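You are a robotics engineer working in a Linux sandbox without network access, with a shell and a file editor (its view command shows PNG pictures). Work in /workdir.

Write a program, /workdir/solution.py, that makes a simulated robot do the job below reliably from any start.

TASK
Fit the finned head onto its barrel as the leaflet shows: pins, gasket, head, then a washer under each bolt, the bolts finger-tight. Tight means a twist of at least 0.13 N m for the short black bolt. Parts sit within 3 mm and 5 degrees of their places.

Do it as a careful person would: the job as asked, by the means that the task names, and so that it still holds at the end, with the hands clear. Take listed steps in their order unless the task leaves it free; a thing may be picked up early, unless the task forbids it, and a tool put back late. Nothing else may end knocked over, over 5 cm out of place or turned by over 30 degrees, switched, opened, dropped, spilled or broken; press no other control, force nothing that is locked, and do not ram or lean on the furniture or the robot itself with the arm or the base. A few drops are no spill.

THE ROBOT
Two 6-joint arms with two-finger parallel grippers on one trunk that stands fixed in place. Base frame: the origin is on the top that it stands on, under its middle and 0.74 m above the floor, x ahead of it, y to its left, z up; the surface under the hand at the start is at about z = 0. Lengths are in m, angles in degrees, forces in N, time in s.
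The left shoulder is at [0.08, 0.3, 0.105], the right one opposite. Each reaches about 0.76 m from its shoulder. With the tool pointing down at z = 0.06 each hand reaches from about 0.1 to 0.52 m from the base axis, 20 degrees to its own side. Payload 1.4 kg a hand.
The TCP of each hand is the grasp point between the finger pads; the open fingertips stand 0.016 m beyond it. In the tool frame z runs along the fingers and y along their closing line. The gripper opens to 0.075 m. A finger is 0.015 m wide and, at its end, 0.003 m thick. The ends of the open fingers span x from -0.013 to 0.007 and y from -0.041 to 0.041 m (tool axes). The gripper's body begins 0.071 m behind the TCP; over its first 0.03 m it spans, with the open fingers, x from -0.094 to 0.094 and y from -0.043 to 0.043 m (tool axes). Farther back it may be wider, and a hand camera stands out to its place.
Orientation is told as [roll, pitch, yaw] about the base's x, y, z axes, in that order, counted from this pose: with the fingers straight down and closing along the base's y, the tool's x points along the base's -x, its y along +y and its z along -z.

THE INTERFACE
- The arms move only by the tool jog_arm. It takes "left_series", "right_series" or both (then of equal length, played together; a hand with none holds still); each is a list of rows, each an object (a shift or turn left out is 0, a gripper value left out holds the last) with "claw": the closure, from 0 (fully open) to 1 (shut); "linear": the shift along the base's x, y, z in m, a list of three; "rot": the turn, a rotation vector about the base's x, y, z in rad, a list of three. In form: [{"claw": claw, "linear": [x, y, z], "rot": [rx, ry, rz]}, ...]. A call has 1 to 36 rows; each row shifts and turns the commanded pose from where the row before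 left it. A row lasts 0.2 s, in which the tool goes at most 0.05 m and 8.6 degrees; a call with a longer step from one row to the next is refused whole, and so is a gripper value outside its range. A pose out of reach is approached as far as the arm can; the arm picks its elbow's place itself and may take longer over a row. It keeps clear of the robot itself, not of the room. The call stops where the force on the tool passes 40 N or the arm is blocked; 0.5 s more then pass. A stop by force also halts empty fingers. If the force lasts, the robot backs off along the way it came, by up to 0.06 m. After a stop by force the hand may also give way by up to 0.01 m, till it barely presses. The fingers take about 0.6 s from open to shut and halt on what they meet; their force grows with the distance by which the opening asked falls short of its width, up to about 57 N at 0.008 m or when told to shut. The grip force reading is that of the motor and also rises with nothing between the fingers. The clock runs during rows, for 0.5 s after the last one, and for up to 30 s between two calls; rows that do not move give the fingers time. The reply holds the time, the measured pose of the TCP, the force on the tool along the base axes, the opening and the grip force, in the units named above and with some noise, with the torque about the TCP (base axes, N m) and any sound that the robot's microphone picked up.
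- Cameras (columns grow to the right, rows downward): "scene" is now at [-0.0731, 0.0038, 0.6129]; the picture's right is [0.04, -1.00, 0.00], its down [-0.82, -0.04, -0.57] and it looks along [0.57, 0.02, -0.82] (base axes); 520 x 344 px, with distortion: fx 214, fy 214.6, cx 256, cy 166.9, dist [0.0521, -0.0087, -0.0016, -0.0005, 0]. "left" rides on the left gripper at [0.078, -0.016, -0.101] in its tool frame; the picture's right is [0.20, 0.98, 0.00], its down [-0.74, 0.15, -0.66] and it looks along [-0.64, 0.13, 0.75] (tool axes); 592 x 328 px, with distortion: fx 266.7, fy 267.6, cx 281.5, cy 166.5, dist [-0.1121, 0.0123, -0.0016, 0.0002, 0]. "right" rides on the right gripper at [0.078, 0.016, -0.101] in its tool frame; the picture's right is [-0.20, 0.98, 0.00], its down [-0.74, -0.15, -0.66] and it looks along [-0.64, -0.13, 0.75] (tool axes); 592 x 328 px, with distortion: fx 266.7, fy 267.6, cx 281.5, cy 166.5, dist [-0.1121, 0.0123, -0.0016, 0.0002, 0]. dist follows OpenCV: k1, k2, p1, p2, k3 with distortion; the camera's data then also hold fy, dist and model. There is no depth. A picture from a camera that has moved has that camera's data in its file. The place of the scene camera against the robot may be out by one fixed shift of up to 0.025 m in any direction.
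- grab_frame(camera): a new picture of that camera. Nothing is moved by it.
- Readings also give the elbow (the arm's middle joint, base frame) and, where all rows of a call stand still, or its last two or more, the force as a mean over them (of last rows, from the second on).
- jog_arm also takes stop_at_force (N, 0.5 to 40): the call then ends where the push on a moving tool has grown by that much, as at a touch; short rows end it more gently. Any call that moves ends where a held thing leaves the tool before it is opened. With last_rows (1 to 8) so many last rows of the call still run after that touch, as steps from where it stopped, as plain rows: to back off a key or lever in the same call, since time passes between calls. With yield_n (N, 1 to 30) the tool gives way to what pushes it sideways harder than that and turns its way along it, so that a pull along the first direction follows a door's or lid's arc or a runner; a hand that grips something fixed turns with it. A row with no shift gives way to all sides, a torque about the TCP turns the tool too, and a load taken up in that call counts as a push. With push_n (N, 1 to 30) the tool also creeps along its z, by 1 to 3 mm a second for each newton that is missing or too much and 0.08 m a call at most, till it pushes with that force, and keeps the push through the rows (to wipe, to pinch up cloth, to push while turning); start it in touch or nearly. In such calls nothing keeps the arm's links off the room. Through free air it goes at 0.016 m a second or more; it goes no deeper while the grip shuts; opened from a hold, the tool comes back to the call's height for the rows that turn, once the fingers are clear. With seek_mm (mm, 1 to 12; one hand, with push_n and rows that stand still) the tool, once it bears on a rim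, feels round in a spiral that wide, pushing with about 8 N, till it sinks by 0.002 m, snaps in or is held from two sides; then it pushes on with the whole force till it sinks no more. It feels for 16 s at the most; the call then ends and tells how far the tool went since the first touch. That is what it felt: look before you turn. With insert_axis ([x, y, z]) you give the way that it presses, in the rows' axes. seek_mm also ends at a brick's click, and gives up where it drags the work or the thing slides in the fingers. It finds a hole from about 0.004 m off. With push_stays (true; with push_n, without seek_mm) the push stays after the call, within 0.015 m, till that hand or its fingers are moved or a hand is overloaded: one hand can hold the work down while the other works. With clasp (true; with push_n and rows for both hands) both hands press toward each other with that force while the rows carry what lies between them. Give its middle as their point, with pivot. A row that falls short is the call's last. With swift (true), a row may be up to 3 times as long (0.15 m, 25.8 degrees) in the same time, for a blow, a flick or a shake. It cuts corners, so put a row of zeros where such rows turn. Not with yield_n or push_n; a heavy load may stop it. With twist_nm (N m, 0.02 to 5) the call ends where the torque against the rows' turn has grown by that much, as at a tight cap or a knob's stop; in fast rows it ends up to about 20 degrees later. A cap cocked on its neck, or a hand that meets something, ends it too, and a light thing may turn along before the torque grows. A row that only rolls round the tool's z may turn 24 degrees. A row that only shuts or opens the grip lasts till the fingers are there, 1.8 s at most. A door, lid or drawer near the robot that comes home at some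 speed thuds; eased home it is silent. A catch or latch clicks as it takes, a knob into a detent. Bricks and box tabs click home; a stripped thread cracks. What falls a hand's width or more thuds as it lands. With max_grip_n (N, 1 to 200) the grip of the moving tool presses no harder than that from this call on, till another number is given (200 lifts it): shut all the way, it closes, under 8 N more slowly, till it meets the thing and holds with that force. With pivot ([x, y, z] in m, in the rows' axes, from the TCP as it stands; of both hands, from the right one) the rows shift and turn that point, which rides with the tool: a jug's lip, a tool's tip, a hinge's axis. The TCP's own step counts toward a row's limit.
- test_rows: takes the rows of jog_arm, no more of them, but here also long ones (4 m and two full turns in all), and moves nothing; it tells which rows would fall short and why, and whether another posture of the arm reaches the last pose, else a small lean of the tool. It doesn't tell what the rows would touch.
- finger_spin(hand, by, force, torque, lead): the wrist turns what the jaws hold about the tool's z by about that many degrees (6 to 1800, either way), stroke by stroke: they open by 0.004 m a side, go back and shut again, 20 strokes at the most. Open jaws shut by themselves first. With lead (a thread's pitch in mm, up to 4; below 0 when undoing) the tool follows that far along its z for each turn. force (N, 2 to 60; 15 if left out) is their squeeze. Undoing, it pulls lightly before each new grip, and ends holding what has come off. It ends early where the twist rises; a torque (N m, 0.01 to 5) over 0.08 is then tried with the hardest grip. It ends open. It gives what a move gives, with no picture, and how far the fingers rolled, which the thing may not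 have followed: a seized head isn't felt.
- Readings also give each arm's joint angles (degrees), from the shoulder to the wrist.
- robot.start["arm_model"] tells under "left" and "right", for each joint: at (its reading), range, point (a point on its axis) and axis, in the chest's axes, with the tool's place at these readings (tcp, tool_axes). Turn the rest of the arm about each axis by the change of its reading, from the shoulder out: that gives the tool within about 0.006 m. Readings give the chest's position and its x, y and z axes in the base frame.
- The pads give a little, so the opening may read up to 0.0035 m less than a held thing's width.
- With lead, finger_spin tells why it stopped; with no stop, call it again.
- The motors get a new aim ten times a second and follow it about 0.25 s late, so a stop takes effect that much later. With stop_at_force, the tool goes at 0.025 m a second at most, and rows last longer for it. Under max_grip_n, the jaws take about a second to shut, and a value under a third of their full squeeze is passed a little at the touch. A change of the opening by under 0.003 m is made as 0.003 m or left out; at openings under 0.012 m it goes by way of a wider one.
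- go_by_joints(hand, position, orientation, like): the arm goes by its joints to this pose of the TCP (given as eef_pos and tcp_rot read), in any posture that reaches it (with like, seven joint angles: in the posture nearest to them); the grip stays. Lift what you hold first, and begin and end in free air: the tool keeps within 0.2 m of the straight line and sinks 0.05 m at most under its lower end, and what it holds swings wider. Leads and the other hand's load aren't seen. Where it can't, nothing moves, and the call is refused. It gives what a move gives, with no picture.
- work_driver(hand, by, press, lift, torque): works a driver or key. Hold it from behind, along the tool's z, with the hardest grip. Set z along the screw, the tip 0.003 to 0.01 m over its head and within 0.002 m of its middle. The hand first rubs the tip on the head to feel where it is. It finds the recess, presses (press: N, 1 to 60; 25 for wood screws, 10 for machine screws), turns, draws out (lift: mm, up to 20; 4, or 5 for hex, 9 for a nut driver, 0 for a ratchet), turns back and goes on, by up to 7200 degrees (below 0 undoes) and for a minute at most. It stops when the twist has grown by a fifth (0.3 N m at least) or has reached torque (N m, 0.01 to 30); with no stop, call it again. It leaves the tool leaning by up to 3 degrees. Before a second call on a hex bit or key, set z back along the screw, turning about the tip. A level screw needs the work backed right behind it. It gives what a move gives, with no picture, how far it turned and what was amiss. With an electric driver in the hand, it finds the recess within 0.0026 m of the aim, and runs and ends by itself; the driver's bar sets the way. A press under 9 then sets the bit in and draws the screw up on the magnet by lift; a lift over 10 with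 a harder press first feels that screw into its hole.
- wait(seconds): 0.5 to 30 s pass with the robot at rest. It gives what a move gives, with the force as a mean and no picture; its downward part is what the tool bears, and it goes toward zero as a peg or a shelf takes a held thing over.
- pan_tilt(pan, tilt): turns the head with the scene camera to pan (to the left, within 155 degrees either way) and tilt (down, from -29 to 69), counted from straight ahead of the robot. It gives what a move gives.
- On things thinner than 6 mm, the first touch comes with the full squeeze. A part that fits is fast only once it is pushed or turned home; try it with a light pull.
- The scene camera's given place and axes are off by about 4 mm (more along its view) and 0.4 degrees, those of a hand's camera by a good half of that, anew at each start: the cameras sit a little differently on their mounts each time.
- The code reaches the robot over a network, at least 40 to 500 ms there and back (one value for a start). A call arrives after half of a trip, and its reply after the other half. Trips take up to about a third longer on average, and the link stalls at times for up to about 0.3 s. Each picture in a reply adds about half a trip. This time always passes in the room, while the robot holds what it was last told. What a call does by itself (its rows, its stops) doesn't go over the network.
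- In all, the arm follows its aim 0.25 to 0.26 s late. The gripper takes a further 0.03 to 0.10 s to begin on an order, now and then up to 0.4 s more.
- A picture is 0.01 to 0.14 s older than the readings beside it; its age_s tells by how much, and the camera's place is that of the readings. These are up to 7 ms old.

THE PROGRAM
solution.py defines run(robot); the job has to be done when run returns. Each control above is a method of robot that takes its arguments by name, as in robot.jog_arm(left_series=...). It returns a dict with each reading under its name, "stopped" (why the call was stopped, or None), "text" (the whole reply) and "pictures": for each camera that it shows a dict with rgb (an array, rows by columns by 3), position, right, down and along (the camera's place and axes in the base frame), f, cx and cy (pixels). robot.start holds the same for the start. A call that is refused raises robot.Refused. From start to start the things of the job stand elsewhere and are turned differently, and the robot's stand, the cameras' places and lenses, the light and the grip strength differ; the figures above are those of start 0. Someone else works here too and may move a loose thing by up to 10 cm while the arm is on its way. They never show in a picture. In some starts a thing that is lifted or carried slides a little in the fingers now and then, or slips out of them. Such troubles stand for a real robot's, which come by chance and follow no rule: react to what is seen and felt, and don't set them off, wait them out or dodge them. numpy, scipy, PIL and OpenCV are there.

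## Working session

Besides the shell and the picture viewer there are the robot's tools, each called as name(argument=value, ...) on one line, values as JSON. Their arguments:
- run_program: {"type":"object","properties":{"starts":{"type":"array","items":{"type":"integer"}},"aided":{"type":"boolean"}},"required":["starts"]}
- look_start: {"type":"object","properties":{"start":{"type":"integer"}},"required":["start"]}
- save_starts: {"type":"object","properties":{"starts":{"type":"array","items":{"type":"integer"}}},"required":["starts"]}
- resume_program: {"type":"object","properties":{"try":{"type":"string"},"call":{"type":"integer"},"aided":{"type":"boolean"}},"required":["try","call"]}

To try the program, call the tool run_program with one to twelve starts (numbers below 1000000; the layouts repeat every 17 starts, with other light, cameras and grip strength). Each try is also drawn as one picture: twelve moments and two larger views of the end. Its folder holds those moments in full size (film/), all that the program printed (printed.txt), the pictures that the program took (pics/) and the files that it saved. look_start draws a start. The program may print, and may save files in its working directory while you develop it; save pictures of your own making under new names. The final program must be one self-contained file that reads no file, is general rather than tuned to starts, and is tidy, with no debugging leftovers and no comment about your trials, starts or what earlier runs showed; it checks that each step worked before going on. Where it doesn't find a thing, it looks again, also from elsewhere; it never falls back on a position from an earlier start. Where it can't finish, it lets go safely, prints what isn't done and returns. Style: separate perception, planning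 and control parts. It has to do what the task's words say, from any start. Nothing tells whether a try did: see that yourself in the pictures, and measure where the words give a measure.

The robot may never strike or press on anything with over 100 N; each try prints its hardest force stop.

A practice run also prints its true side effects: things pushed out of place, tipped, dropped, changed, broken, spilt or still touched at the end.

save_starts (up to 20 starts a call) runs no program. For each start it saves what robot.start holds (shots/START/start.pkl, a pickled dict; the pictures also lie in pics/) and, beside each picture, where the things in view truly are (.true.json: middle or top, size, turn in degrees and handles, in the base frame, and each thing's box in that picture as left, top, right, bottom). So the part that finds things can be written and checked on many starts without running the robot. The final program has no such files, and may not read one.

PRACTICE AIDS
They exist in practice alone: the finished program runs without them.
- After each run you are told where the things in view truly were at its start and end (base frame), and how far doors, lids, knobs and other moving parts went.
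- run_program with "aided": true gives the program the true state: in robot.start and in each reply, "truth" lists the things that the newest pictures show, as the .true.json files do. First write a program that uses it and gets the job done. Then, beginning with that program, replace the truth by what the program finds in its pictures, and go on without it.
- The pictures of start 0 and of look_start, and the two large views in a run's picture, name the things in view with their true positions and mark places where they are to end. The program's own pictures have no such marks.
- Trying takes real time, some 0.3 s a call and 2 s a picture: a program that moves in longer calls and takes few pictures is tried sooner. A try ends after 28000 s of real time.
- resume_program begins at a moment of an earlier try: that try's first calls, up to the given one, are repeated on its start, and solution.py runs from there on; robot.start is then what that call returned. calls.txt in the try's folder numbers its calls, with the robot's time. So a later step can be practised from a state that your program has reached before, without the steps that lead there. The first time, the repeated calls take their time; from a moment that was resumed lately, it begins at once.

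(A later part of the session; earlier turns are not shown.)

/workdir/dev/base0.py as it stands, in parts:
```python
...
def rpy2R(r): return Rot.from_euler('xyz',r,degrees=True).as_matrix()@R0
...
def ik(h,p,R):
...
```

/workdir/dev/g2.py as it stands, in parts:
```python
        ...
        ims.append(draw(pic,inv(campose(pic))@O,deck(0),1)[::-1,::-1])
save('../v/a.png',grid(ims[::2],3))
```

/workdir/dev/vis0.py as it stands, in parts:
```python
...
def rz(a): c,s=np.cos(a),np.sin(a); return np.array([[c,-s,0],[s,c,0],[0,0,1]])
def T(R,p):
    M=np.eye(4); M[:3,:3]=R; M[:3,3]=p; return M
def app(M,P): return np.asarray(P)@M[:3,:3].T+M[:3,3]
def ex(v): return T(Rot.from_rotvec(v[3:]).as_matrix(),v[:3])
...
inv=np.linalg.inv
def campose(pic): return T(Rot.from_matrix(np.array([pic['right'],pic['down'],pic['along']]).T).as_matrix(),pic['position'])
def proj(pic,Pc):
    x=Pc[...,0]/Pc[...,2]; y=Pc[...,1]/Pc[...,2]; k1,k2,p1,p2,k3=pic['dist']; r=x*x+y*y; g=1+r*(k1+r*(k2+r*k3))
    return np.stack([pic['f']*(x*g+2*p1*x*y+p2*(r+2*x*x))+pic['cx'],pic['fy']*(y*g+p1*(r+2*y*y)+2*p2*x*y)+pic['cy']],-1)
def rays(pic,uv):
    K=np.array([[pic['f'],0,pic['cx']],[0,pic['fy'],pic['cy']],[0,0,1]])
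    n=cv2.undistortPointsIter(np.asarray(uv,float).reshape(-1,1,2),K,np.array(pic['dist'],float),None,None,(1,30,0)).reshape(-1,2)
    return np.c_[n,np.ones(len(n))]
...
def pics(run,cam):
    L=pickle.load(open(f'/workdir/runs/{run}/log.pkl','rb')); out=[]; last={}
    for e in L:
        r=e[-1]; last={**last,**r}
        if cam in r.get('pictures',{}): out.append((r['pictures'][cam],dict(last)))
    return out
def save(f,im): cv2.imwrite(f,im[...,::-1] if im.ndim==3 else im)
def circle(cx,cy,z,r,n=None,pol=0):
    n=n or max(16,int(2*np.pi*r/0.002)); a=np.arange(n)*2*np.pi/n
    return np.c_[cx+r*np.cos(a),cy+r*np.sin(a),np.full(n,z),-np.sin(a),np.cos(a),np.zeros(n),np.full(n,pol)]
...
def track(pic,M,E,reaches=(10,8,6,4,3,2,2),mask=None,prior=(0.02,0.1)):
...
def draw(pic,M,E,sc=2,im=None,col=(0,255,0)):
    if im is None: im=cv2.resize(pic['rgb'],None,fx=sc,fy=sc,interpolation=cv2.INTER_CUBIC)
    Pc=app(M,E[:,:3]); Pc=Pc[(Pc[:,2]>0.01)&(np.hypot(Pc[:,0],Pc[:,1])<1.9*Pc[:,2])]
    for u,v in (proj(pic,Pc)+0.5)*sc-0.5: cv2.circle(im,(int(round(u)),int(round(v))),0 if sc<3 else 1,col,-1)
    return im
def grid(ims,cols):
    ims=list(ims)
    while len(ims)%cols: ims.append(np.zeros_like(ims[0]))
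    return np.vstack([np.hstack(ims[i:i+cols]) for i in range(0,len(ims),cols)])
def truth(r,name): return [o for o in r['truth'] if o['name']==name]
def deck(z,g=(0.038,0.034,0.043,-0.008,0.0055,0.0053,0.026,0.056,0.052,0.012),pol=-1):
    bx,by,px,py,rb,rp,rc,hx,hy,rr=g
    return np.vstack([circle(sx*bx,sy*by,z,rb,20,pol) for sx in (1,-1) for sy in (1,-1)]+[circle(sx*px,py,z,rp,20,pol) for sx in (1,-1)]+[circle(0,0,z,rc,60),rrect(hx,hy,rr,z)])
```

View /workdir/v/a.png

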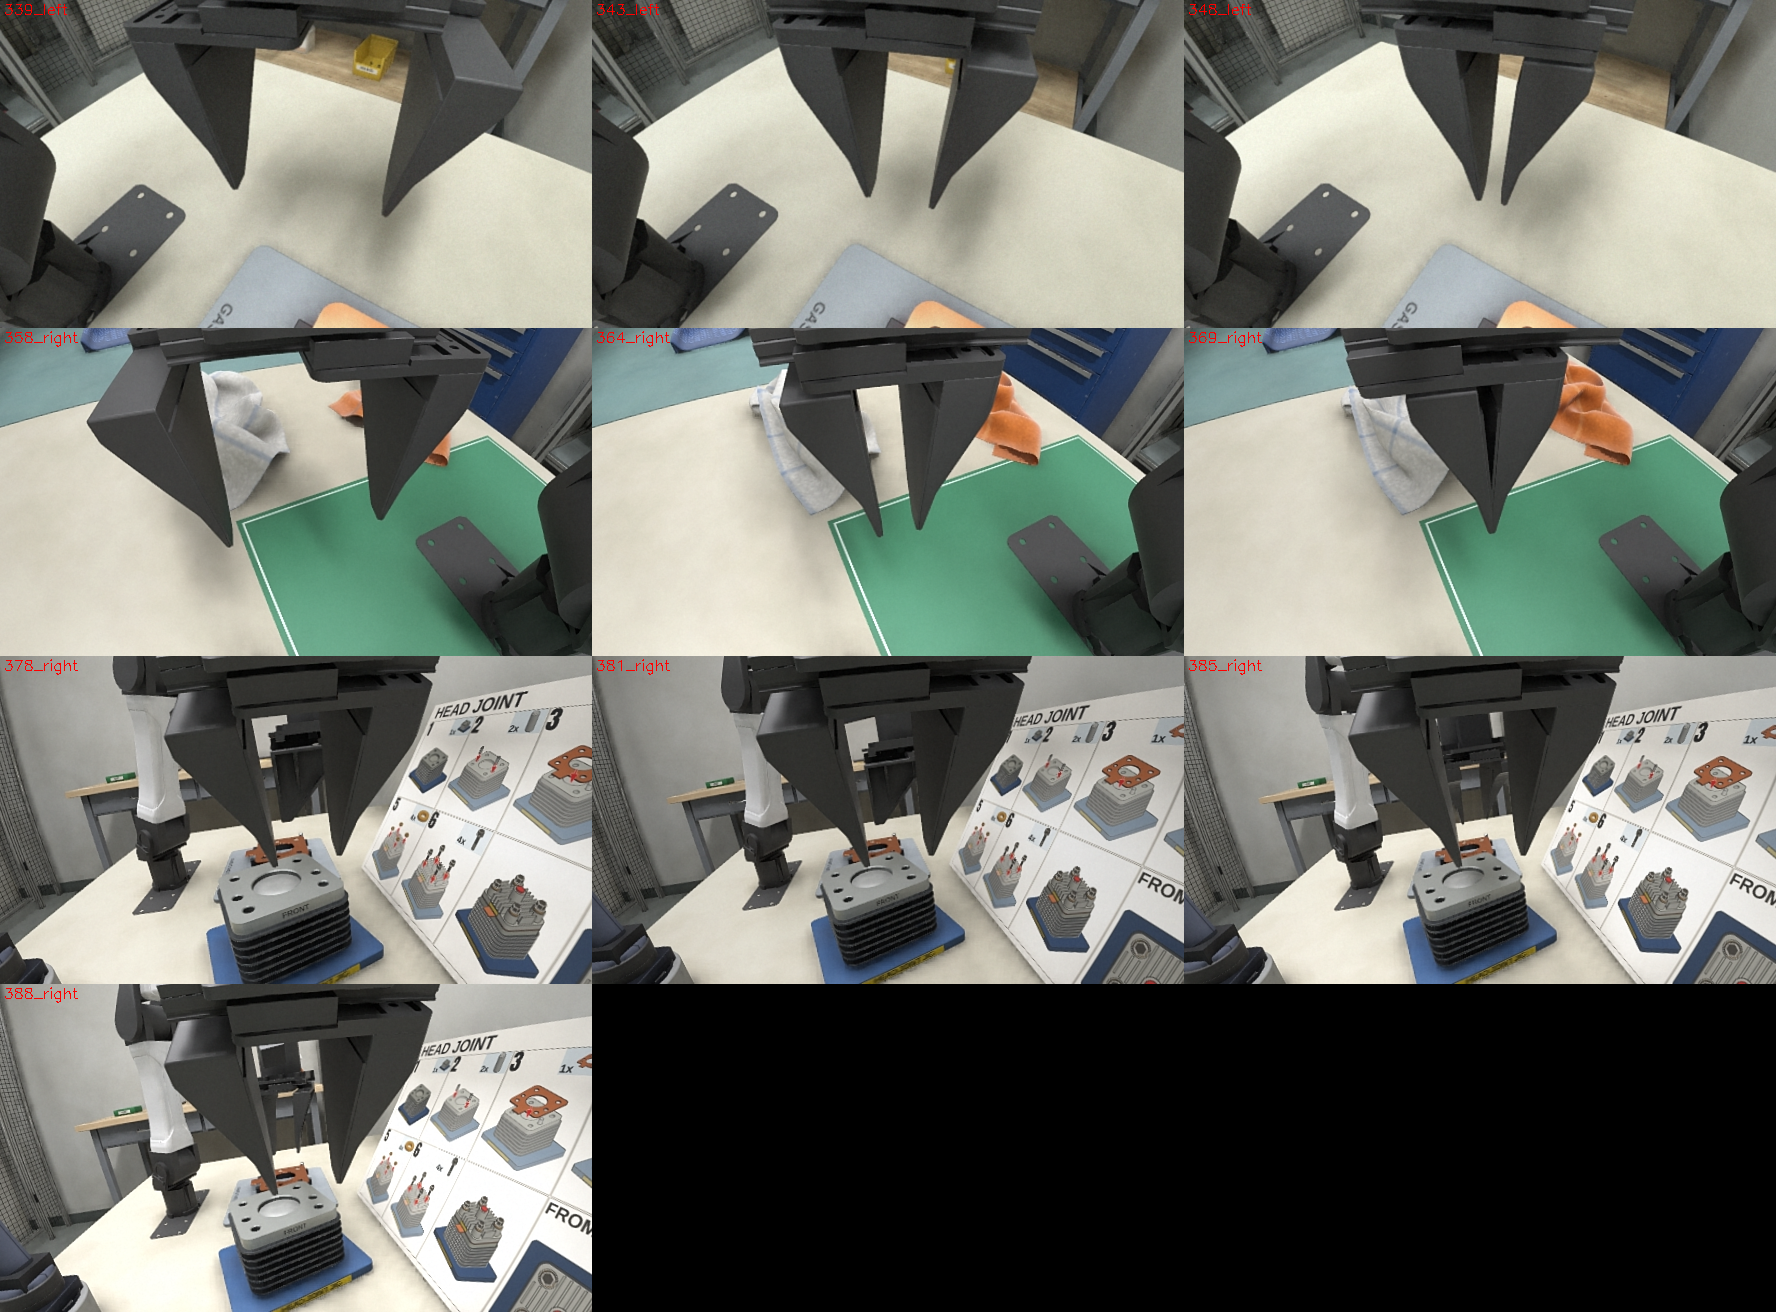

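```bash
cd /workdir/dev; cat > g3.py <<'EOF'
exec(open('vis0.py').read())
P=pics('006_start7','left')
ims=[]
for i in (1,3):
    im=P[i][0]['rgb'].astype(np.float32); im=np.clip((im/255)**0.6*1.3*255,0,255).astype(np.uint8)
    im=cv2.resize(im[90:328,50:480],None,fx=4,fy=4,interpolation=cv2.INTER_CUBIC)
    for u in range(60,480,20): cv2.putText(im,str(u),((u-50)*4-10,12),0,0.45,(255,0,0),1); im[:,(u-50)*4+2][::4]=[255,0,0]
    for v in range(100,328,20): cv2.putText(im,str(v),(0,(v-90)*4),0,0.45,(255,0,0),1); im[(v-90)*4+2][::4]=[255,0,0]
    ims.append(im)
save('../v/a.png',ims[0]);save('../v/b.png',ims[1])
EOF
python3 g3.py
```

```text
(no output)
```

View /workdir/v/a.png

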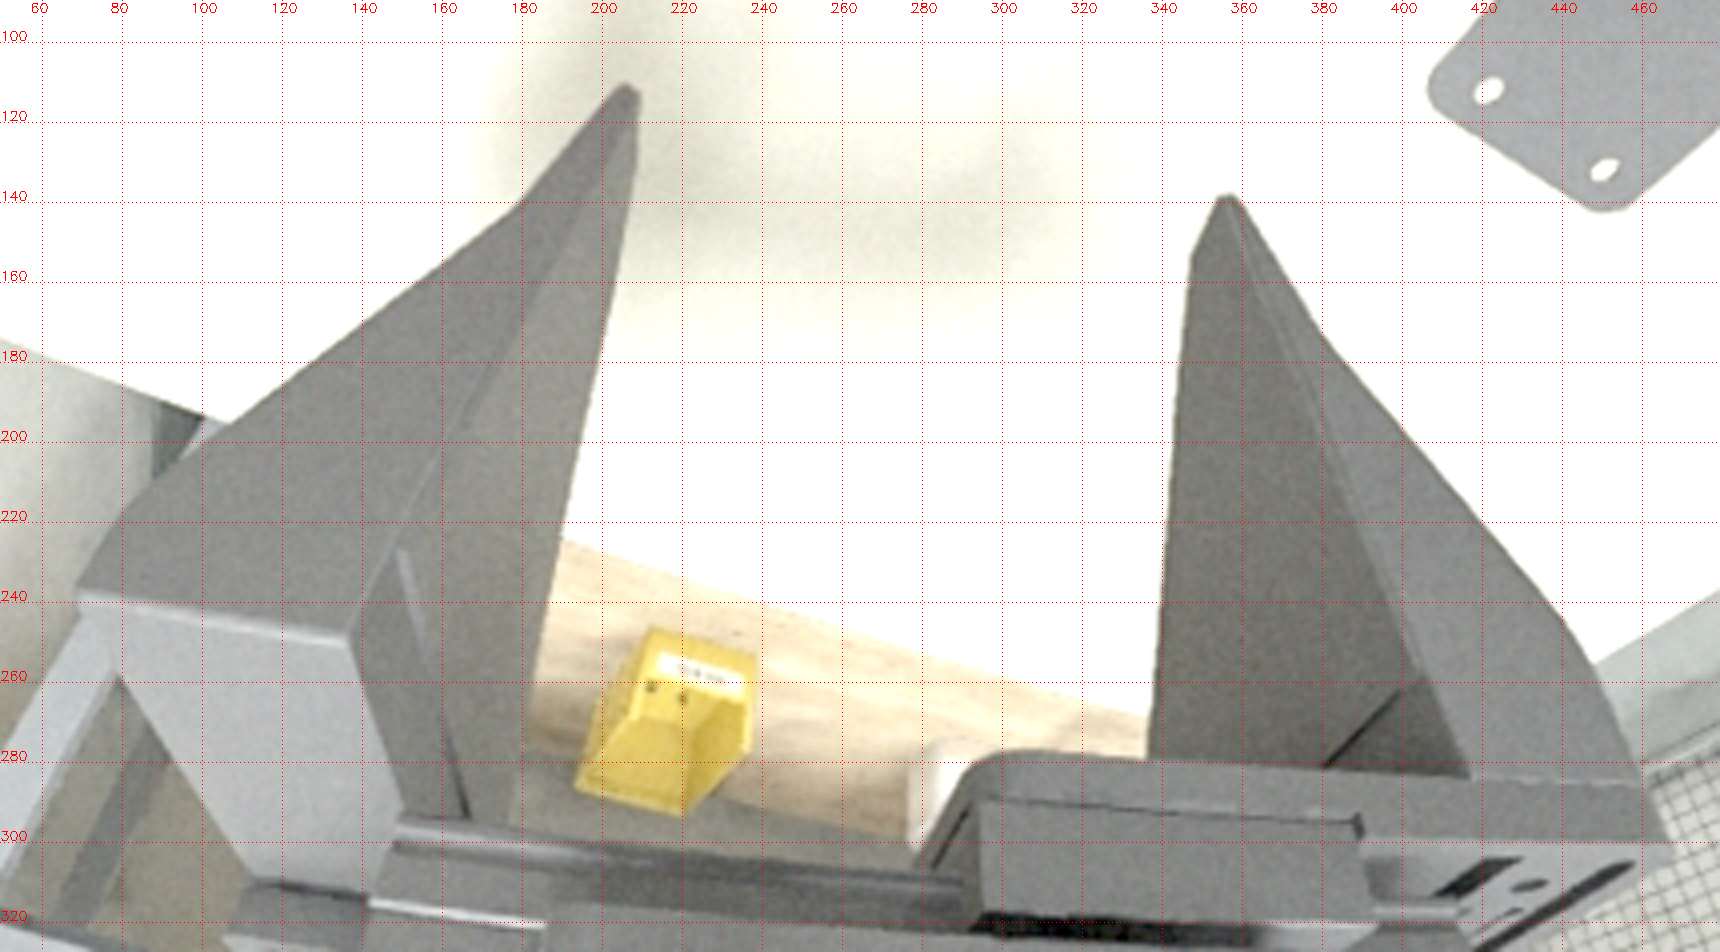

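View /workdir/v/b.png

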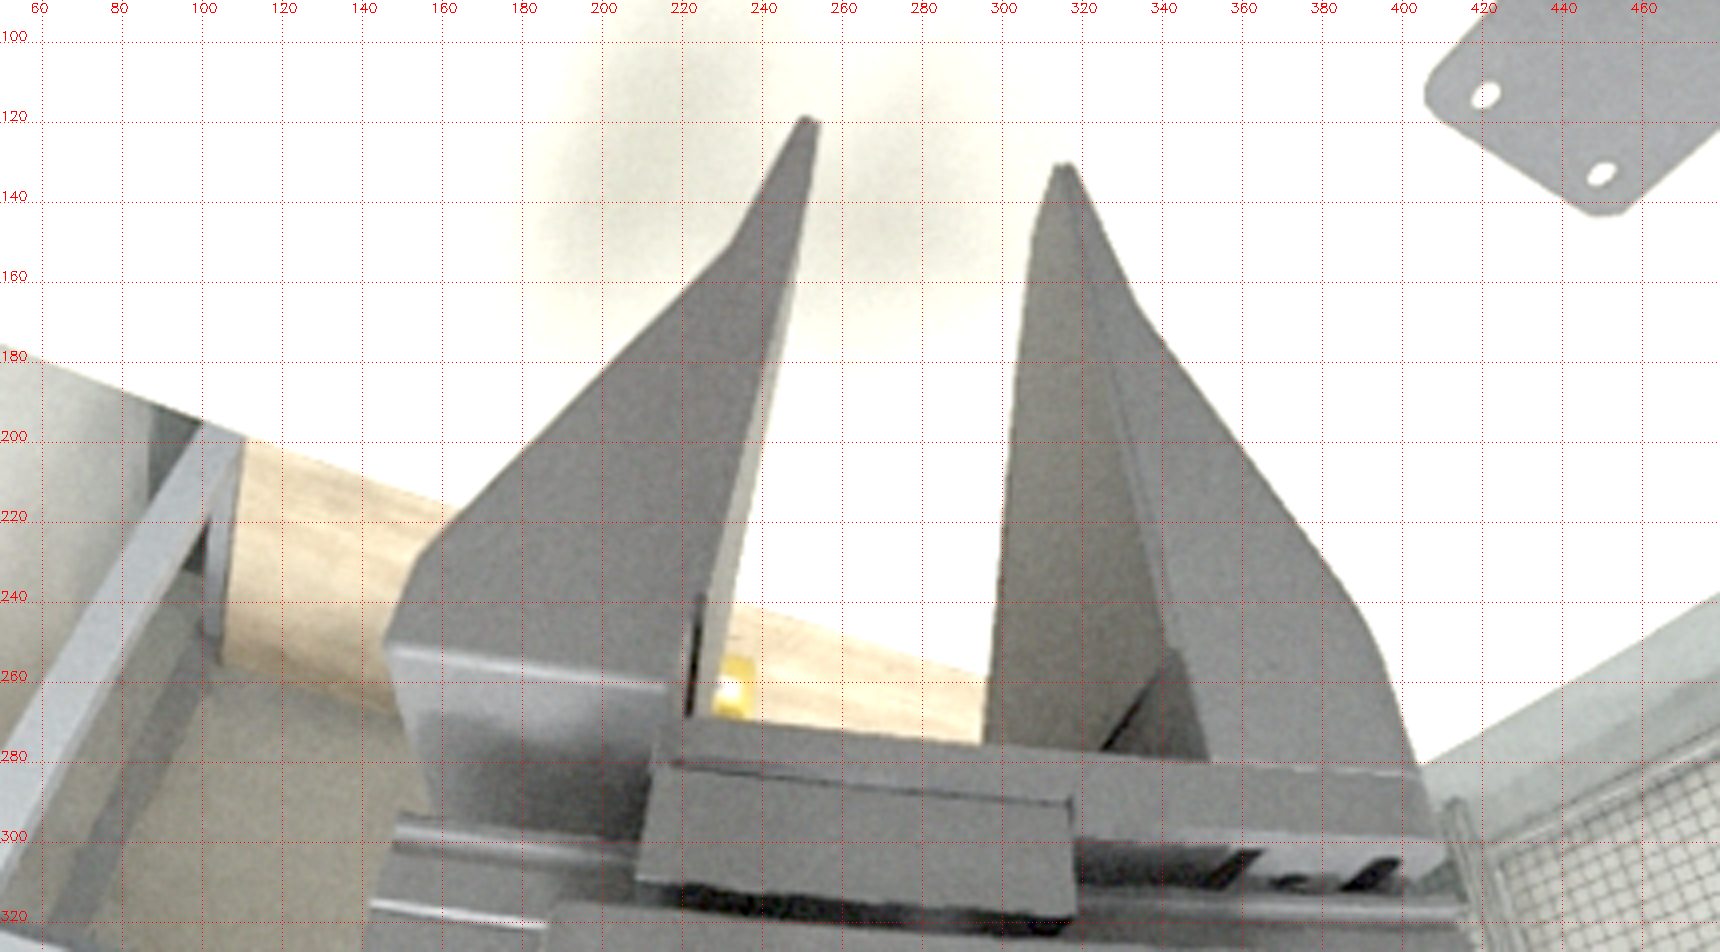

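```bash
cd /workdir/dev; cat > g4.py <<'EOF'
exec(open('vis0.py').read())
exec(open('base0.py').read())
P=pics('006_start7','left'); pic=P[1][0]
import glob
for cam in ('left','right'):
    Ms=[]
    for i in range(17):
        s=pickle.load(open(f'../shots/{i}/start.pkl','rb'))
        Ms.append(inv(T(rpy2R(s[cam+'_tcp_rot']),s[cam+'_eef_pos']))@campose(s['pictures'][cam]))
    M=T(Rot.from_matrix([m[:3,:3] for m in Ms]).mean().as_matrix(),np.mean([m[:3,3] for m in Ms],0)); print(M.round(4))
    if cam=='left': Mt=M
def tri(a,b,s):
    A=[];B=[]
    for uv,w in ((a,0.0751),(b,0.03)):
        d=Mt[:3,:3]@rays(pic,[uv])[0]; d/=np.linalg.norm(d); Q=np.eye(3)-np.outer(d,d); A.append(Q);B.append(Q@(Mt[:3,3]-[0,s*w/2,0]))
    return (np.linalg.lstsq(np.vstack(A),np.concatenate(B),rcond=None)[0]*1000).round(1)
def pl(uv,y):
    d=Mt[:3,:3]@rays(pic,[uv])[0]; return ((Mt[:3,3]+d*(y-Mt[1,3])/d[1])*1000).round(1)
for n,a,b in [('tipin',(209.5,112.5),(254.5,120)),('tipout',(204.5,110.5),(249.5,118.3)),('knee',(180,140),(232,150.5)),('sh',(80,217),(154,229)),('bo',(68.5,238),(145.5,250)),('bi',(136,249),(216,261))]: print(n,tri(a,b,-1))
for n,a,b in [('tipin',(354,138.7),(313,130.5)),('tipout',(359,138.5),(318,130.3)),('tipback',(347.5,154),(307.5,147)),('knee',(381,176),(334,166)),('sh',(440,244),(392,246)),('bo',(459,284),(404,281)),('bi',(417,283),(352,280)),('back',(336.5,278),(295,275)),('bo2',(467,300),(413,299))]: print(n,tri(a,b,1))
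for uv in [(354,138.7),(347.5,154),(343,200),(340,240),(336.5,278),(360,148),(380,195),(400,243),(417,283)]: print(uv,pl(uv,0.03755))
for uv in [(209.5,112.5),(208.5,127),(203,160),(183,262),(136,249)]: print(uv,pl(uv,-0.03755))
EOF
python3 g4.py
```

```text
[[ 2.031e-01 -7.384e-01 -6.431e-01  7.810e-02]
 [ 9.792e-01  1.533e-01  1.332e-01 -1.620e-02]
 [ 3.000e-04 -6.567e-01  7.541e-01 -1.002e-01]
 [ 0.000e+00  0.000e+00  0.000e+00  1.000e+00]]
[[-2.028e-01 -7.384e-01 -6.431e-01  7.810e-02]
 [ 9.792e-01 -1.527e-01 -1.335e-01  1.620e-02]
 [ 3.000e-04 -6.568e-01  7.541e-01 -1.003e-01]
 [ 0.000e+00  0.000e+00  0.000e+00  1.000e+00]]
tipin [ 6.7 -0.3 15.7]
tipout [ 7.  -2.9 16.1]
knee [ 5.4 -7.9 -8.8]
sh [  7.7 -25.2 -54.8]
bo [  6.3 -25.7 -61.3]
bi [  7.3  -5.5 -62. ]
tipin [ 7.4 -0.2 14.2]
tipout [ 8.4  2.2 13.7]
tipback [-2.  -0.6 12.6]
knee [  9.    6.  -14.3]
sh [  1.4  27.8 -44.5]
bo [  5.1  24.9 -62.1]
bi [  7.8   4.9 -64. ]
back [-47.5   1.9 -35.5]
bo2 [  2.   28.5 -66.7]
(354, 138.7) [ 7.  37.6 14.5]
(347.5, 154) [-2.9 37.6 13.9]
(343, 200) [-19.3  37.6  -5.3]
(340, 240) [-31.6  37.6 -22.3]
(336.5, 278) [-43.2  37.6 -37.6]
(360, 148) [ 9.1 37.6  3.8]
(380, 195) [ 10.9  37.6 -29.3]
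(400, 243) [ 12.4  37.6 -52.3]
(417, 283) [ 13.7  37.6 -66.9]
(209.5, 112.5) [  7.6 -37.6  14.1]
(208.5, 127) [ -0.1 -37.6  13. ]
(203, 160) [-12.3 -37.6   1.4]
(183, 262) [-37.1 -37.6 -40.8]
(136, 249) [ 21.8 -37.6 -69.7]
```

```bash
cd /workdir/dev; cat >> vis0.py <<'EOF'
def mount(cam):
    s=1 if cam=='left' else -1
    R=np.array([[0.203*s,-0.7384,-0.6431],[0.9792,0.153*s,0.1333*s],[0,-0.6568,0.7541]])
    return T(Rot.from_matrix(R).as_matrix(),[0.0781,-0.0162*s,-0.1002])
FING=[np.array([[7,0,15.5],[7,2.7,15.5],[-2,0,14.5],[-2,2.7,14.5],[7,7,-11],[7,0,-11],[-24,0,-11],[-20,6,-11]])/1000,
      np.array([[7,7,-11],[7,0,-11],[-24,0,-11],[-20,6,-11],[7,25,-54],[7,26,-63],[7,0,-63],[-55,0,-52],[-45,24,-52],[-55,0,-71],[-45,24,-71]])/1000]
def fmask(pic,cam,w,grow=4):
    Mi=inv(mount(cam)); m=np.zeros(pic['rgb'].shape[:2],np.uint8)
    for s in (1,-1):
        for F in FING:
            uv=proj(pic,app(Mi,(F+[0,w/2,0])*[1,s,1])); cv2.fillConvexPoly(m,cv2.convexHull(uv.round().astype(np.int32)),1)
    B=np.array([[x,y,z] for x in (-0.05,0.008) for y in np.linspace(-0.055,0.055,5) for z in (-0.061,-0.075)])
    cv2.fillConvexPoly(m,cv2.convexHull(proj(pic,app(Mi,B)).round().astype(np.int32)),1)
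    return cv2.dilate(m,np.ones((2*grow+1,)*2,np.uint8))>0
def oriented(pic,mask,sig=1.0):
    img=cv2.GaussianBlur(pic['rgb'].astype(np.float32),(0,0),sig)
    gx=cv2.Sobel(img,cv2.CV_32F,1,0)/8; gy=cv2.Sobel(img,cv2.CV_32F,0,1)/8
    a=(gx*gx-gy*gy).mean(2); b=(2*gx*gy).mean(2); m=np.hypot(a,b); k=1/(m+9)
    out=[]
    for i in range(8):
        r=np.maximum((a*np.cos(i*np.pi/4)+b*np.sin(i*np.pi/4))*k,0)**2
        r=cv2.GaussianBlur(cv2.dilate(r,np.ones((3,3))),(0,0),1.2); r[mask]=0.3; out.append(r)
    return out
def search(pic,M,E,mask,reach=48,rolls=(-4,0,4),scales=(0.92,1,1.08),top=4):
    O=[np.pad(o,reach+60,constant_values=0.3)[::2,::2] for o in oriented(pic,mask)]; c=M[:3,3]; cands=[]; k=reach//2
    for ro in rolls:
        for sc in scales:
            Rr=Rot.from_rotvec(c/np.linalg.norm(c)*np.radians(ro)).as_matrix(); M1=T(Rr@M[:3,:3],c*sc)
            Pc=app(M1,E[:,:3]); uv=proj(pic,Pc); t=proj(pic,app(M1,E[:,:3]+1e-4*E[:,3:6]))-uv
            b=np.round(np.arctan2(-t[:,0],t[:,1])/(np.pi/8)).astype(int)%8
            S=np.zeros((2*k+1,)*2,np.float32); H,W=mask.shape
            for (u,v),bi in zip(uv,b):
                if -58<u<W+58 and -58<v<H+58:
                    i,j=int(round((v+60)/2)),int(round((u+60)/2)); S+=O[bi][i:i+2*k+1,j:j+2*k+1]
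                else: S+=0.3
            i,j=np.unravel_index(S.argmax(),S.shape); c0=proj(pic,c); d=rays(pic,[c0,c0+[2*(j-k),2*(i-k)]]); d/=np.linalg.norm(d,axis=1)[:,None]
            cands.append((S.max()/len(E),T(Rot.from_rotvec(np.cross(d[0],d[1])).as_matrix(),[0,0,0])@M1))
    cands.sort(key=lambda x:-x[0]); return cands[:top]
def locate(pic,M,E,mask):
    res=[track(pic,M1,E,(6,5,4,3,2,2),mask) for s,M1 in search(pic,M,E,mask)]
    return max(res,key=lambda r:r[1])
def headE(z=0.028,rb=0.0135,rh=0.006,zc=0.055,rc=0.01):
    return np.vstack([circle(sx*0.038,sy*0.034,z,r,n,pol) for sx in (1,-1) for sy in (1,-1) for r,n,pol in ((rb,30,0),(rh,20,-1))]+[circle(0,0,zc,rc,30)])
EOF
cat > g5.py <<'EOF'
exec(open('vis0.py').read())
import time
ims=[];D=[]
for run in ('005_start0','005_start7','005_start11'):
  for cam,sl,name in (('left',slice(1,15),'finned cylinder barrel'),('left',slice(15,23),'copper head gasket'),('right',slice(1,13),'finned cylinder barrel'),('right',slice(13,21),'finned cylinder head')):
    P=pics(run,cam); o=truth(P[0][1],name)[0]
    O=T(rz(np.radians(o['yaw'])),o['centre'][:2]+[o['foot_top_z'][1]]); E=deck(0)
    if 'gasket' in name: O=O@T(np.eye(3),[0,0.011,0]); E=deck(0,pol=0)
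    if name.endswith('head'): O=O@T(np.eye(3),[0,0,-0.055]); E=headE()
    out=[]
    for pic,r in P[sl]:
        mask=fmask(pic,cam,0.075); t=time.time()
        M,sc,inf=locate(pic,inv(campose(pic))@O,E,mask); out.append(round(sc,2))
        im=draw(pic,M,E,1); im[mask^ndi.binary_erosion(mask)]=[255,0,0]; ims.append(im[::-1,::-1])
        D.append(dict(run=run,cam=cam,name=name,pic=pic,r=r,M=M,O=O,sc=sc,H=inf[4],mask=mask))
    print(run,cam,name,np.array(out),round(time.time()-t,2))
pickle.dump(D,open('D1.pkl','wb'))
save('../v/a.png',grid(ims[2::11],3))
EOF
python3 g5.py
```

```text
005_start0 left finned cylinder barrel [0.74 0.76 0.71 0.79 0.68 0.71 0.71 0.68 0.74 0.74 0.73 0.7  0.64 0.79] 0.09
005_start0 left copper head gasket [0.9  0.91 0.89 0.84 0.81 0.84 0.91 0.85] 0.09
005_start0 right finned cylinder barrel [0.75 0.7  0.57 0.83 0.78 0.78 0.76 0.88 0.83 0.72 0.7  0.8 ] 0.1
005_start0 right finned cylinder head [0.87 0.74 0.73 0.65 0.83 0.6  0.56 0.53] 0.09
005_start7 left finned cylinder barrel [0.72 0.76 0.72 0.75 0.8  0.85 0.78 0.71 0.68 0.8  0.72 0.75 0.9  0.76] 0.1
005_start7 left copper head gasket [0.82 0.8  0.86 0.81 0.85 0.86 0.88 0.91] 0.1
005_start7 right finned cylinder barrel [0.74 0.4  0.78 0.57 0.72 0.75 0.65 0.8  0.75 0.72 0.85 0.72] 0.1
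005_start7 right finned cylinder head [0.73 0.75 0.76 0.56 0.57 0.91 0.44 0.49] 0.09
005_start11 left finned cylinder barrel [0.74 0.75 0.78 0.82 0.81 0.78 0.87 0.75 0.82 0.76 0.71 0.69 0.78 0.72] 0.1
005_start11 left copper head gasket [0.84 0.83 0.85 0.8  0.78 0.88 0.86 0.87] 0.11
005_start11 right finned cylinder barrel [0.69 0.78 0.78 0.6  0.75 0.8  0.9  0.85 0.74 0.85 0.88 0.65] 0.1
005_start11 right finned cylinder head [0.88 0.37 0.38 0.34 0.36 0.34 0.34 0.34] 0.09
```

View /workdir/v/a.png

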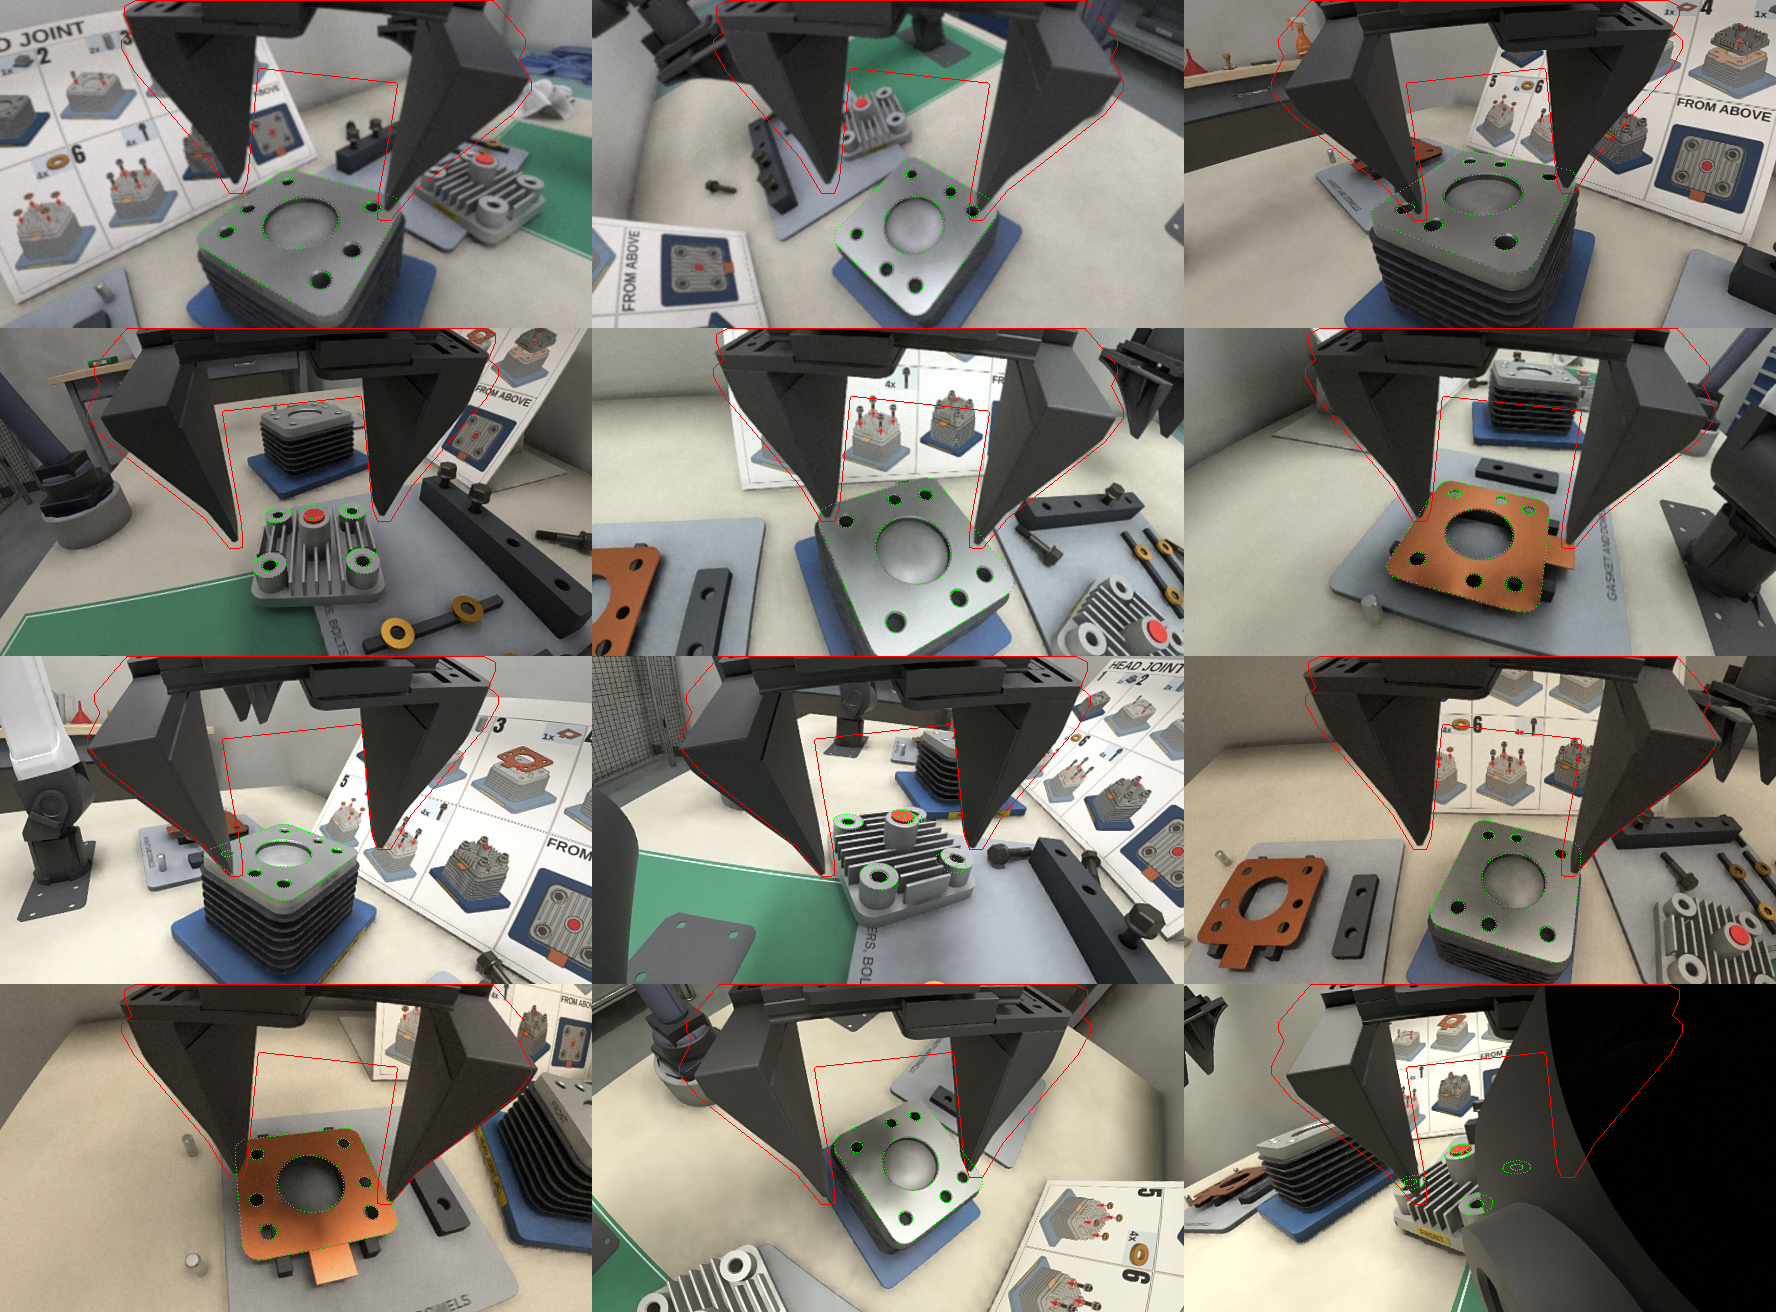

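```bash
cd /workdir/dev; cat > g6.py <<'EOF'
exec(open('vis0.py').read())
np.set_printoptions(precision=2,suppress=True,linewidth=200)
D=pickle.load(open('D1.pkl','rb'))
def fitgeo(ds,mk,g,fixed):
    g=np.array(g,float)
    for it in range(4):
        E=mk(g); A=np.diag([1e12 if i in fixed else 1 for i in range(len(g))]).astype(float); b=np.zeros(len(g))
        for d in ds:
            M,sc,(tg,n,w,r,H)=track(d['pic'],d['M'],E,(3,2,2),d['mask']); d['M']=M; d['sc']=sc; d['H']=H
            f=lambda M,E:((proj(d['pic'],app(M,E[:,:3]))-tg)*n).sum(1)
            J=np.stack([(f(M@ex(1e-5*e),E)-r)/1e-5 for e in np.eye(6)],1)
            G=np.stack([(f(M,mk(g+1e-7*e))-r)/1e-7 for e in np.eye(len(g))],1)
            G=G-J@np.linalg.solve((J.T*w)@J,(J.T*w)@G); A+=(G.T*w)@G; b+=(G.T*w)@r
        g-=np.linalg.solve(A,b)
    print(g*1000,np.mean([d['sc'] for d in ds]))
g0=[0.03801,0.03401,0.043,-0.008,0.0055,0.0053,0.026,0.05611,0.05211,0.01201]
fitgeo([d for d in D if 'gasket' in d['name']],lambda g:deck(0,g,0),g0,[0])
fitgeo([d for d in D if 'barrel' in d['name'] and d['sc']>0.64],lambda g:deck(0,g),g0,[0])
fitgeo([d for d in D if d['name'].endswith('head') and d['sc']>0.64],lambda g:headE(*g),[0.028,0.0135,0.006,0.055,0.01],[3])
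pickle.dump(D,open('D2.pkl','wb'))
EOF
python3 g6.py
cat > g7.py <<'EOF'
exec(open('vis0.py').read())
exec(open('base0.py').read())
np.set_printoptions(precision=2,suppress=True,linewidth=200)
D=pickle.load(open('D2.pkl','rb'))
for run,cam in (('005_start7','left'),('005_start7','right'),('005_start11','right')):
        print(run,cam)
        for d in D:
            if d['run']!=run or d['cam']!=cam or d['sc']<0.64: continue
            Ct=d['O']@inv(d['M']); Tt=Ct@inv(mount(cam)); Tr=campose(d['pic'])@inv(mount(cam))
            qt=ik(cam,Tt[:3,3],Tt[:3,:3]); qr=ik(cam,Tr[:3,3],Tr[:3,:3])
            print(d['name'][-6:],qr.round(),(Tt[:3,3]-Tr[:3,3])*1000,np.degrees(Rot.from_matrix(Tt[:3,:3]@Tr[:3,:3].T).as_rotvec()),qt-qr)
EOF
python3 g7.py
```

```text
[38.01 34.05 43.08 -7.98  5.6   5.23 26.76 56.21 52.19 12.87] 0.923076923076923
[38.01 34.04 43.05 -7.96  5.18  5.06 25.93 55.96 52.04 12.06] 0.7837407471165433
[29.5  13.49  6.02 55.   10.37] 0.7821739130434782
005_start7 left
barrel [ 37. -10. 107.  64.  77. -22.] [ 3.22  0.66 -1.78] [ 0.78 -0.89 -1.57] [ 0.12  0.44 -0.05 -0.22  0.61 -1.8 ]
barrel [ 48.   2.  95.  73.  88. -17.] [ 2.83 -0.32 -1.94] [ 0.74 -0.45 -1.98] [ 0.2   0.61 -0.17 -0.12  0.5  -1.9 ]
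barrel [ 54.  -2. 101.  65. 100.   0.] [ 2.4   0.66 -0.89] [ 1.55 -0.22 -1.82] [ 0.18  0.9  -0.61  0.5   0.62 -1.9 ]
barrel [ 53.  -2. 101.  66. 100.  17.] [ 1.03 -0.67 -1.34] [ 1.76 -0.45 -2.14] [ 0.75  1.05 -0.68  0.48  1.01 -1.73]
barrel [38.  8. 90. 76. 82. 18.] [ 2.12 -0.27 -1.63] [ 1.21 -0.72 -2.  ] [ 0.69  0.87 -0.81  0.3   1.25 -1.46]
barrel [49.  6. 90. 76. 96. 47.] [ 2.36  1.06 -2.66] [ 1.67 -0.85 -1.55] [ 0.54  0.78 -0.34  0.11  1.58 -1.24]
barrel [ 53. -12. 110.  61. 104.  53.] [ 2.37  2.09 -2.38] [ 2.12 -0.67 -1.62] [ 0.28  0.91 -0.39  0.29  1.22 -1.95]
barrel [ 69. -11. 111.  62. 122.  56.] [ 3.18  1.77 -2.26] [ 2.41 -1.1  -1.38] [ 0.25  0.89 -0.01 -0.07  1.45 -1.97]
barrel [35. 15. 87. 83. 85. 73.] [ 1.25  2.85 -1.55] [-1.08 -0.81 -2.07] [-0.55 -0.78  1.27 -1.52 -0.19 -2.67]
barrel [ 56.   6.  90.  81. 109.  95.] [ 0.5   3.29 -2.07] [ 1.09 -0.81 -1.89] [ 0.24 -0.46  1.05 -0.75  1.22 -1.81]
barrel [ 50. -30. 132.  38.  98.  16.] [ 0.39  1.51 -1.72] [ 2.01 -1.17 -1.62] [ 0.77  0.35 -0.    0.17  1.13 -2.07]
barrel [ 38. -35. 132.  45.  77. -21.] [ 2.28 -0.21 -2.68] [ 1.03 -1.17 -1.89] [ 0.2   0.44  0.35 -0.56  0.15 -2.34]
barrel [ 52.  -2.  90.  84.  95. -82.] [-0.89 -2.23 -2.31] [ 0.86 -0.41 -1.61] [ 0.88  0.08  0.63 -0.36  0.75 -0.85]
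barrel [  28.    6.   91.   85.   62. -106.] [-0.33 -2.62  1.15] [ 0.89 -1.1  -1.76] [ 1.15  0.11 -0.58  0.22  1.32 -0.64]
gasket [   5.  -28.  128.   73.  100. -104.] [ 0.43 -3.88 -1.38] [ 0.03  0.42 -1.94] [ 1.   -0.03  0.26  0.03 -0.13 -0.95]
gasket [ -20.   -7.  117.   77.   79. -107.] [ 2.33 -3.48 -0.76] [-0.33 -0.69 -1.89] [ 0.67 -0.27  0.36 -0.38 -0.4  -1.3 ]
gasket [-14. -15. 117.  73.  84. -30.] [ 1.19 -1.25 -0.69] [ 0.11 -0.42 -1.8 ] [ 0.62 -0.21  0.28 -0.37 -0.09 -1.18]
gasket [ -3.  -6. 117.  72.  94. -11.] [ 1.41  0.33 -0.34] [-0.44 -0.18 -1.66] [-0.    0.02 -0.01 -0.27 -0.35 -1.68]
gasket [ 10.  -9. 112.  82. 104. -30.] [ 2.69 -0.66 -0.92] [-0.25 -0.14 -1.48] [ 0.24  0.02  0.09 -0.59 -0.1  -1.29]
gasket [  2. -24. 125.  69. 103.  51.] [-0.81  0.91 -0.42] [ 0.6   0.03 -1.93] [ 0.26 -0.3   0.29 -0.34  0.29 -1.8 ]
gasket [ -1. -21. 121.  73.  97.  60.] [-1.39  1.06 -0.85] [ 0.57 -0.18 -1.91] [ 0.21 -0.45  0.45 -0.42  0.36 -1.77]
gasket [ 10. -30. 125.  73. 104.  71.] [-1.4   1.5  -0.94] [ 0.87  0.01 -1.56] [ 0.28 -0.37  0.39 -0.23  0.58 -1.46]
005_start7 right
barrel [55. 29. 63. 75. 81. -8.] [ 13.38 -11.48  -9.32] [-5.79 -0.73  3.9 ] [-0.68  4.94 -5.8   5.92  3.05 -5.26]
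barrel [56. 14. 82. 62. 84. -6.] [ 13.19 -12.55 -10.52] [-6.55 -0.74  3.95] [-0.95  4.36 -4.2   5.41  2.44 -6.05]
barrel [ 64.  -8. 106.  48.  96.  -1.] [ 14.47 -14.2  -11.07] [-7.29 -1.61  3.32] [-1.77  3.09 -1.69  3.64  1.38 -6.84]
barrel [ 59.   4.  93.  58.  86. -26.] [ 13.04 -10.18  -9.67] [-6.61 -1.15  3.47] [-0.9   3.97 -3.18  4.53  2.4  -5.76]
barrel [ 47.  15.  86.  61.  61. -63.] [  8.39  -5.89 -11.35] [-4.62 -1.04  3.3 ] [-0.07  4.02 -3.99  4.93  2.88 -4.84]
barrel [ 43.  25.  69.  80.  57. -65.] [ 7.61 -4.74 -9.24] [-3.97 -0.39  3.87] [ 0.11  4.84 -5.8   5.82  2.9  -4.67]
barrel [ 50.  25.  67.  80.  70. -77.] [ 8.64 -6.81 -8.8 ] [-4.92 -0.61  3.63] [-0.1   4.33 -4.81  5.22  3.27 -4.26]
barrel [ 41.  21.  74.  76.  56. -85.] [ 5.56 -5.61 -9.92] [-3.98 -0.53  3.25] [ 0.11  3.65 -3.8   4.58  2.98 -4.1 ]
barrel [65. 14. 75. 72. 96. 20.] [ 15.46 -14.08 -11.02] [-7.   -1.48  3.51] [-1.19  3.39 -2.15  3.66  2.86 -5.78]
barrel [ 64.  25.  66.  77. 101.  52.] [ 12.01 -16.56  -9.88] [-6.95 -0.81  4.32] [-1.01  3.14 -2.6   4.    2.75 -6.09]
r head [ 67. -14. 114.  78. 101.  -4.] [ 19.19 -12.66  -3.29] [-6.41 -0.2   4.12] [-3.06  3.25 -0.31  1.23  2.89 -7.34]
r head [ 54. -36. 126.  74.  88. -33.] [ 13.83 -10.74  -7.2 ] [-6.35 -0.14  3.93] [-2.5   4.11 -0.07  1.04  2.37 -7.18]
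r head [ 41. -34. 126.  74.  79. -43.] [10.33 -9.17 -7.87] [-5.5   0.42  3.84] [-0.94  4.24 -0.37  0.99  2.83 -5.56]
r head [ 62. -16. 114.  79.  95. -61.] [14.23 -7.63 -6.15] [-5.58 -0.01  3.94] [-1.97  3.28 -0.07  1.04  2.71 -5.96]
005_start11 right
barrel [ 49.  22.  74.  73.  79. -15.] [  5.34 -23.14  -2.96] [-5.23  3.02 -3.18] [-2.48  2.46 -2.79  6.14  1.36  0.5 ]
barrel [ 49.  28.  61.  84.  79. -15.] [  7.12 -21.17  -1.26] [-5.06  2.61 -3.1 ] [-2.41  3.03 -3.95  6.32  1.5   0.58]
barrel [56.  5. 87. 71. 91. 13.] [  6.36 -23.59  -5.81] [-4.37  3.08 -2.84] [-3.45  1.35 -0.53  4.52 -0.11 -0.6 ]
barrel [ 56. -16. 113.  49.  90.  -9.] [  5.2  -22.89 -13.6 ] [-4.14  3.67 -2.56] [-4.05  1.36  0.16  3.99 -1.2  -1.01]
barrel [ 51.  -3. 100.  58.  83. -33.] [  4.91 -22.27  -9.71] [-4.32  3.64 -2.66] [-3.3   2.09 -1.08  4.73 -0.16 -0.62]
barrel [ 68.  17.  74.  83. 108. -68.] [ 13.66 -21.95  -1.99] [-4.83  1.14 -3.12] [-3.16  2.04 -1.92  4.72  0.91 -0.11]
barrel [ 44.  16.  75.  81.  72. -85.] [  6.28 -21.21  -4.09] [-5.22  3.7  -2.84] [-2.48  3.96 -4.84  7.06  1.33  0.26]
barrel [ 65.  23.  71.  79. 111.  42.] [  8.31 -22.55  -2.33] [-4.74  1.63 -2.76] [-2.5   1.39 -1.09  4.74  0.69  0.22]
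barrel [ 62.  19.  71.  79. 102.  51.] [  6.24 -20.14  -5.87] [-5.17  1.75 -2.66] [-1.96  1.88 -1.35  4.96  1.09  0.56]
barrel [59.  1. 89. 68. 96. 45.] [  4.78 -21.02  -8.64] [-4.64  2.64 -2.67] [-2.56  1.23 -0.34  4.44  0.29  0.02]
barrel [ 75.  25.  73.  83. 128.  78.] [ 11.87 -19.61  -3.94] [-4.33 -0.19 -2.3 ] [-2.09  0.86  0.42  3.06  1.39  0.4 ]
r head [ 12. -12. 113.  82.  76. 111.] [ 2.17 -2.89 -5.01] [-2.65  5.06 -1.75] [ 0.24  4.42 -2.88  3.46  1.36  2.2 ]
```

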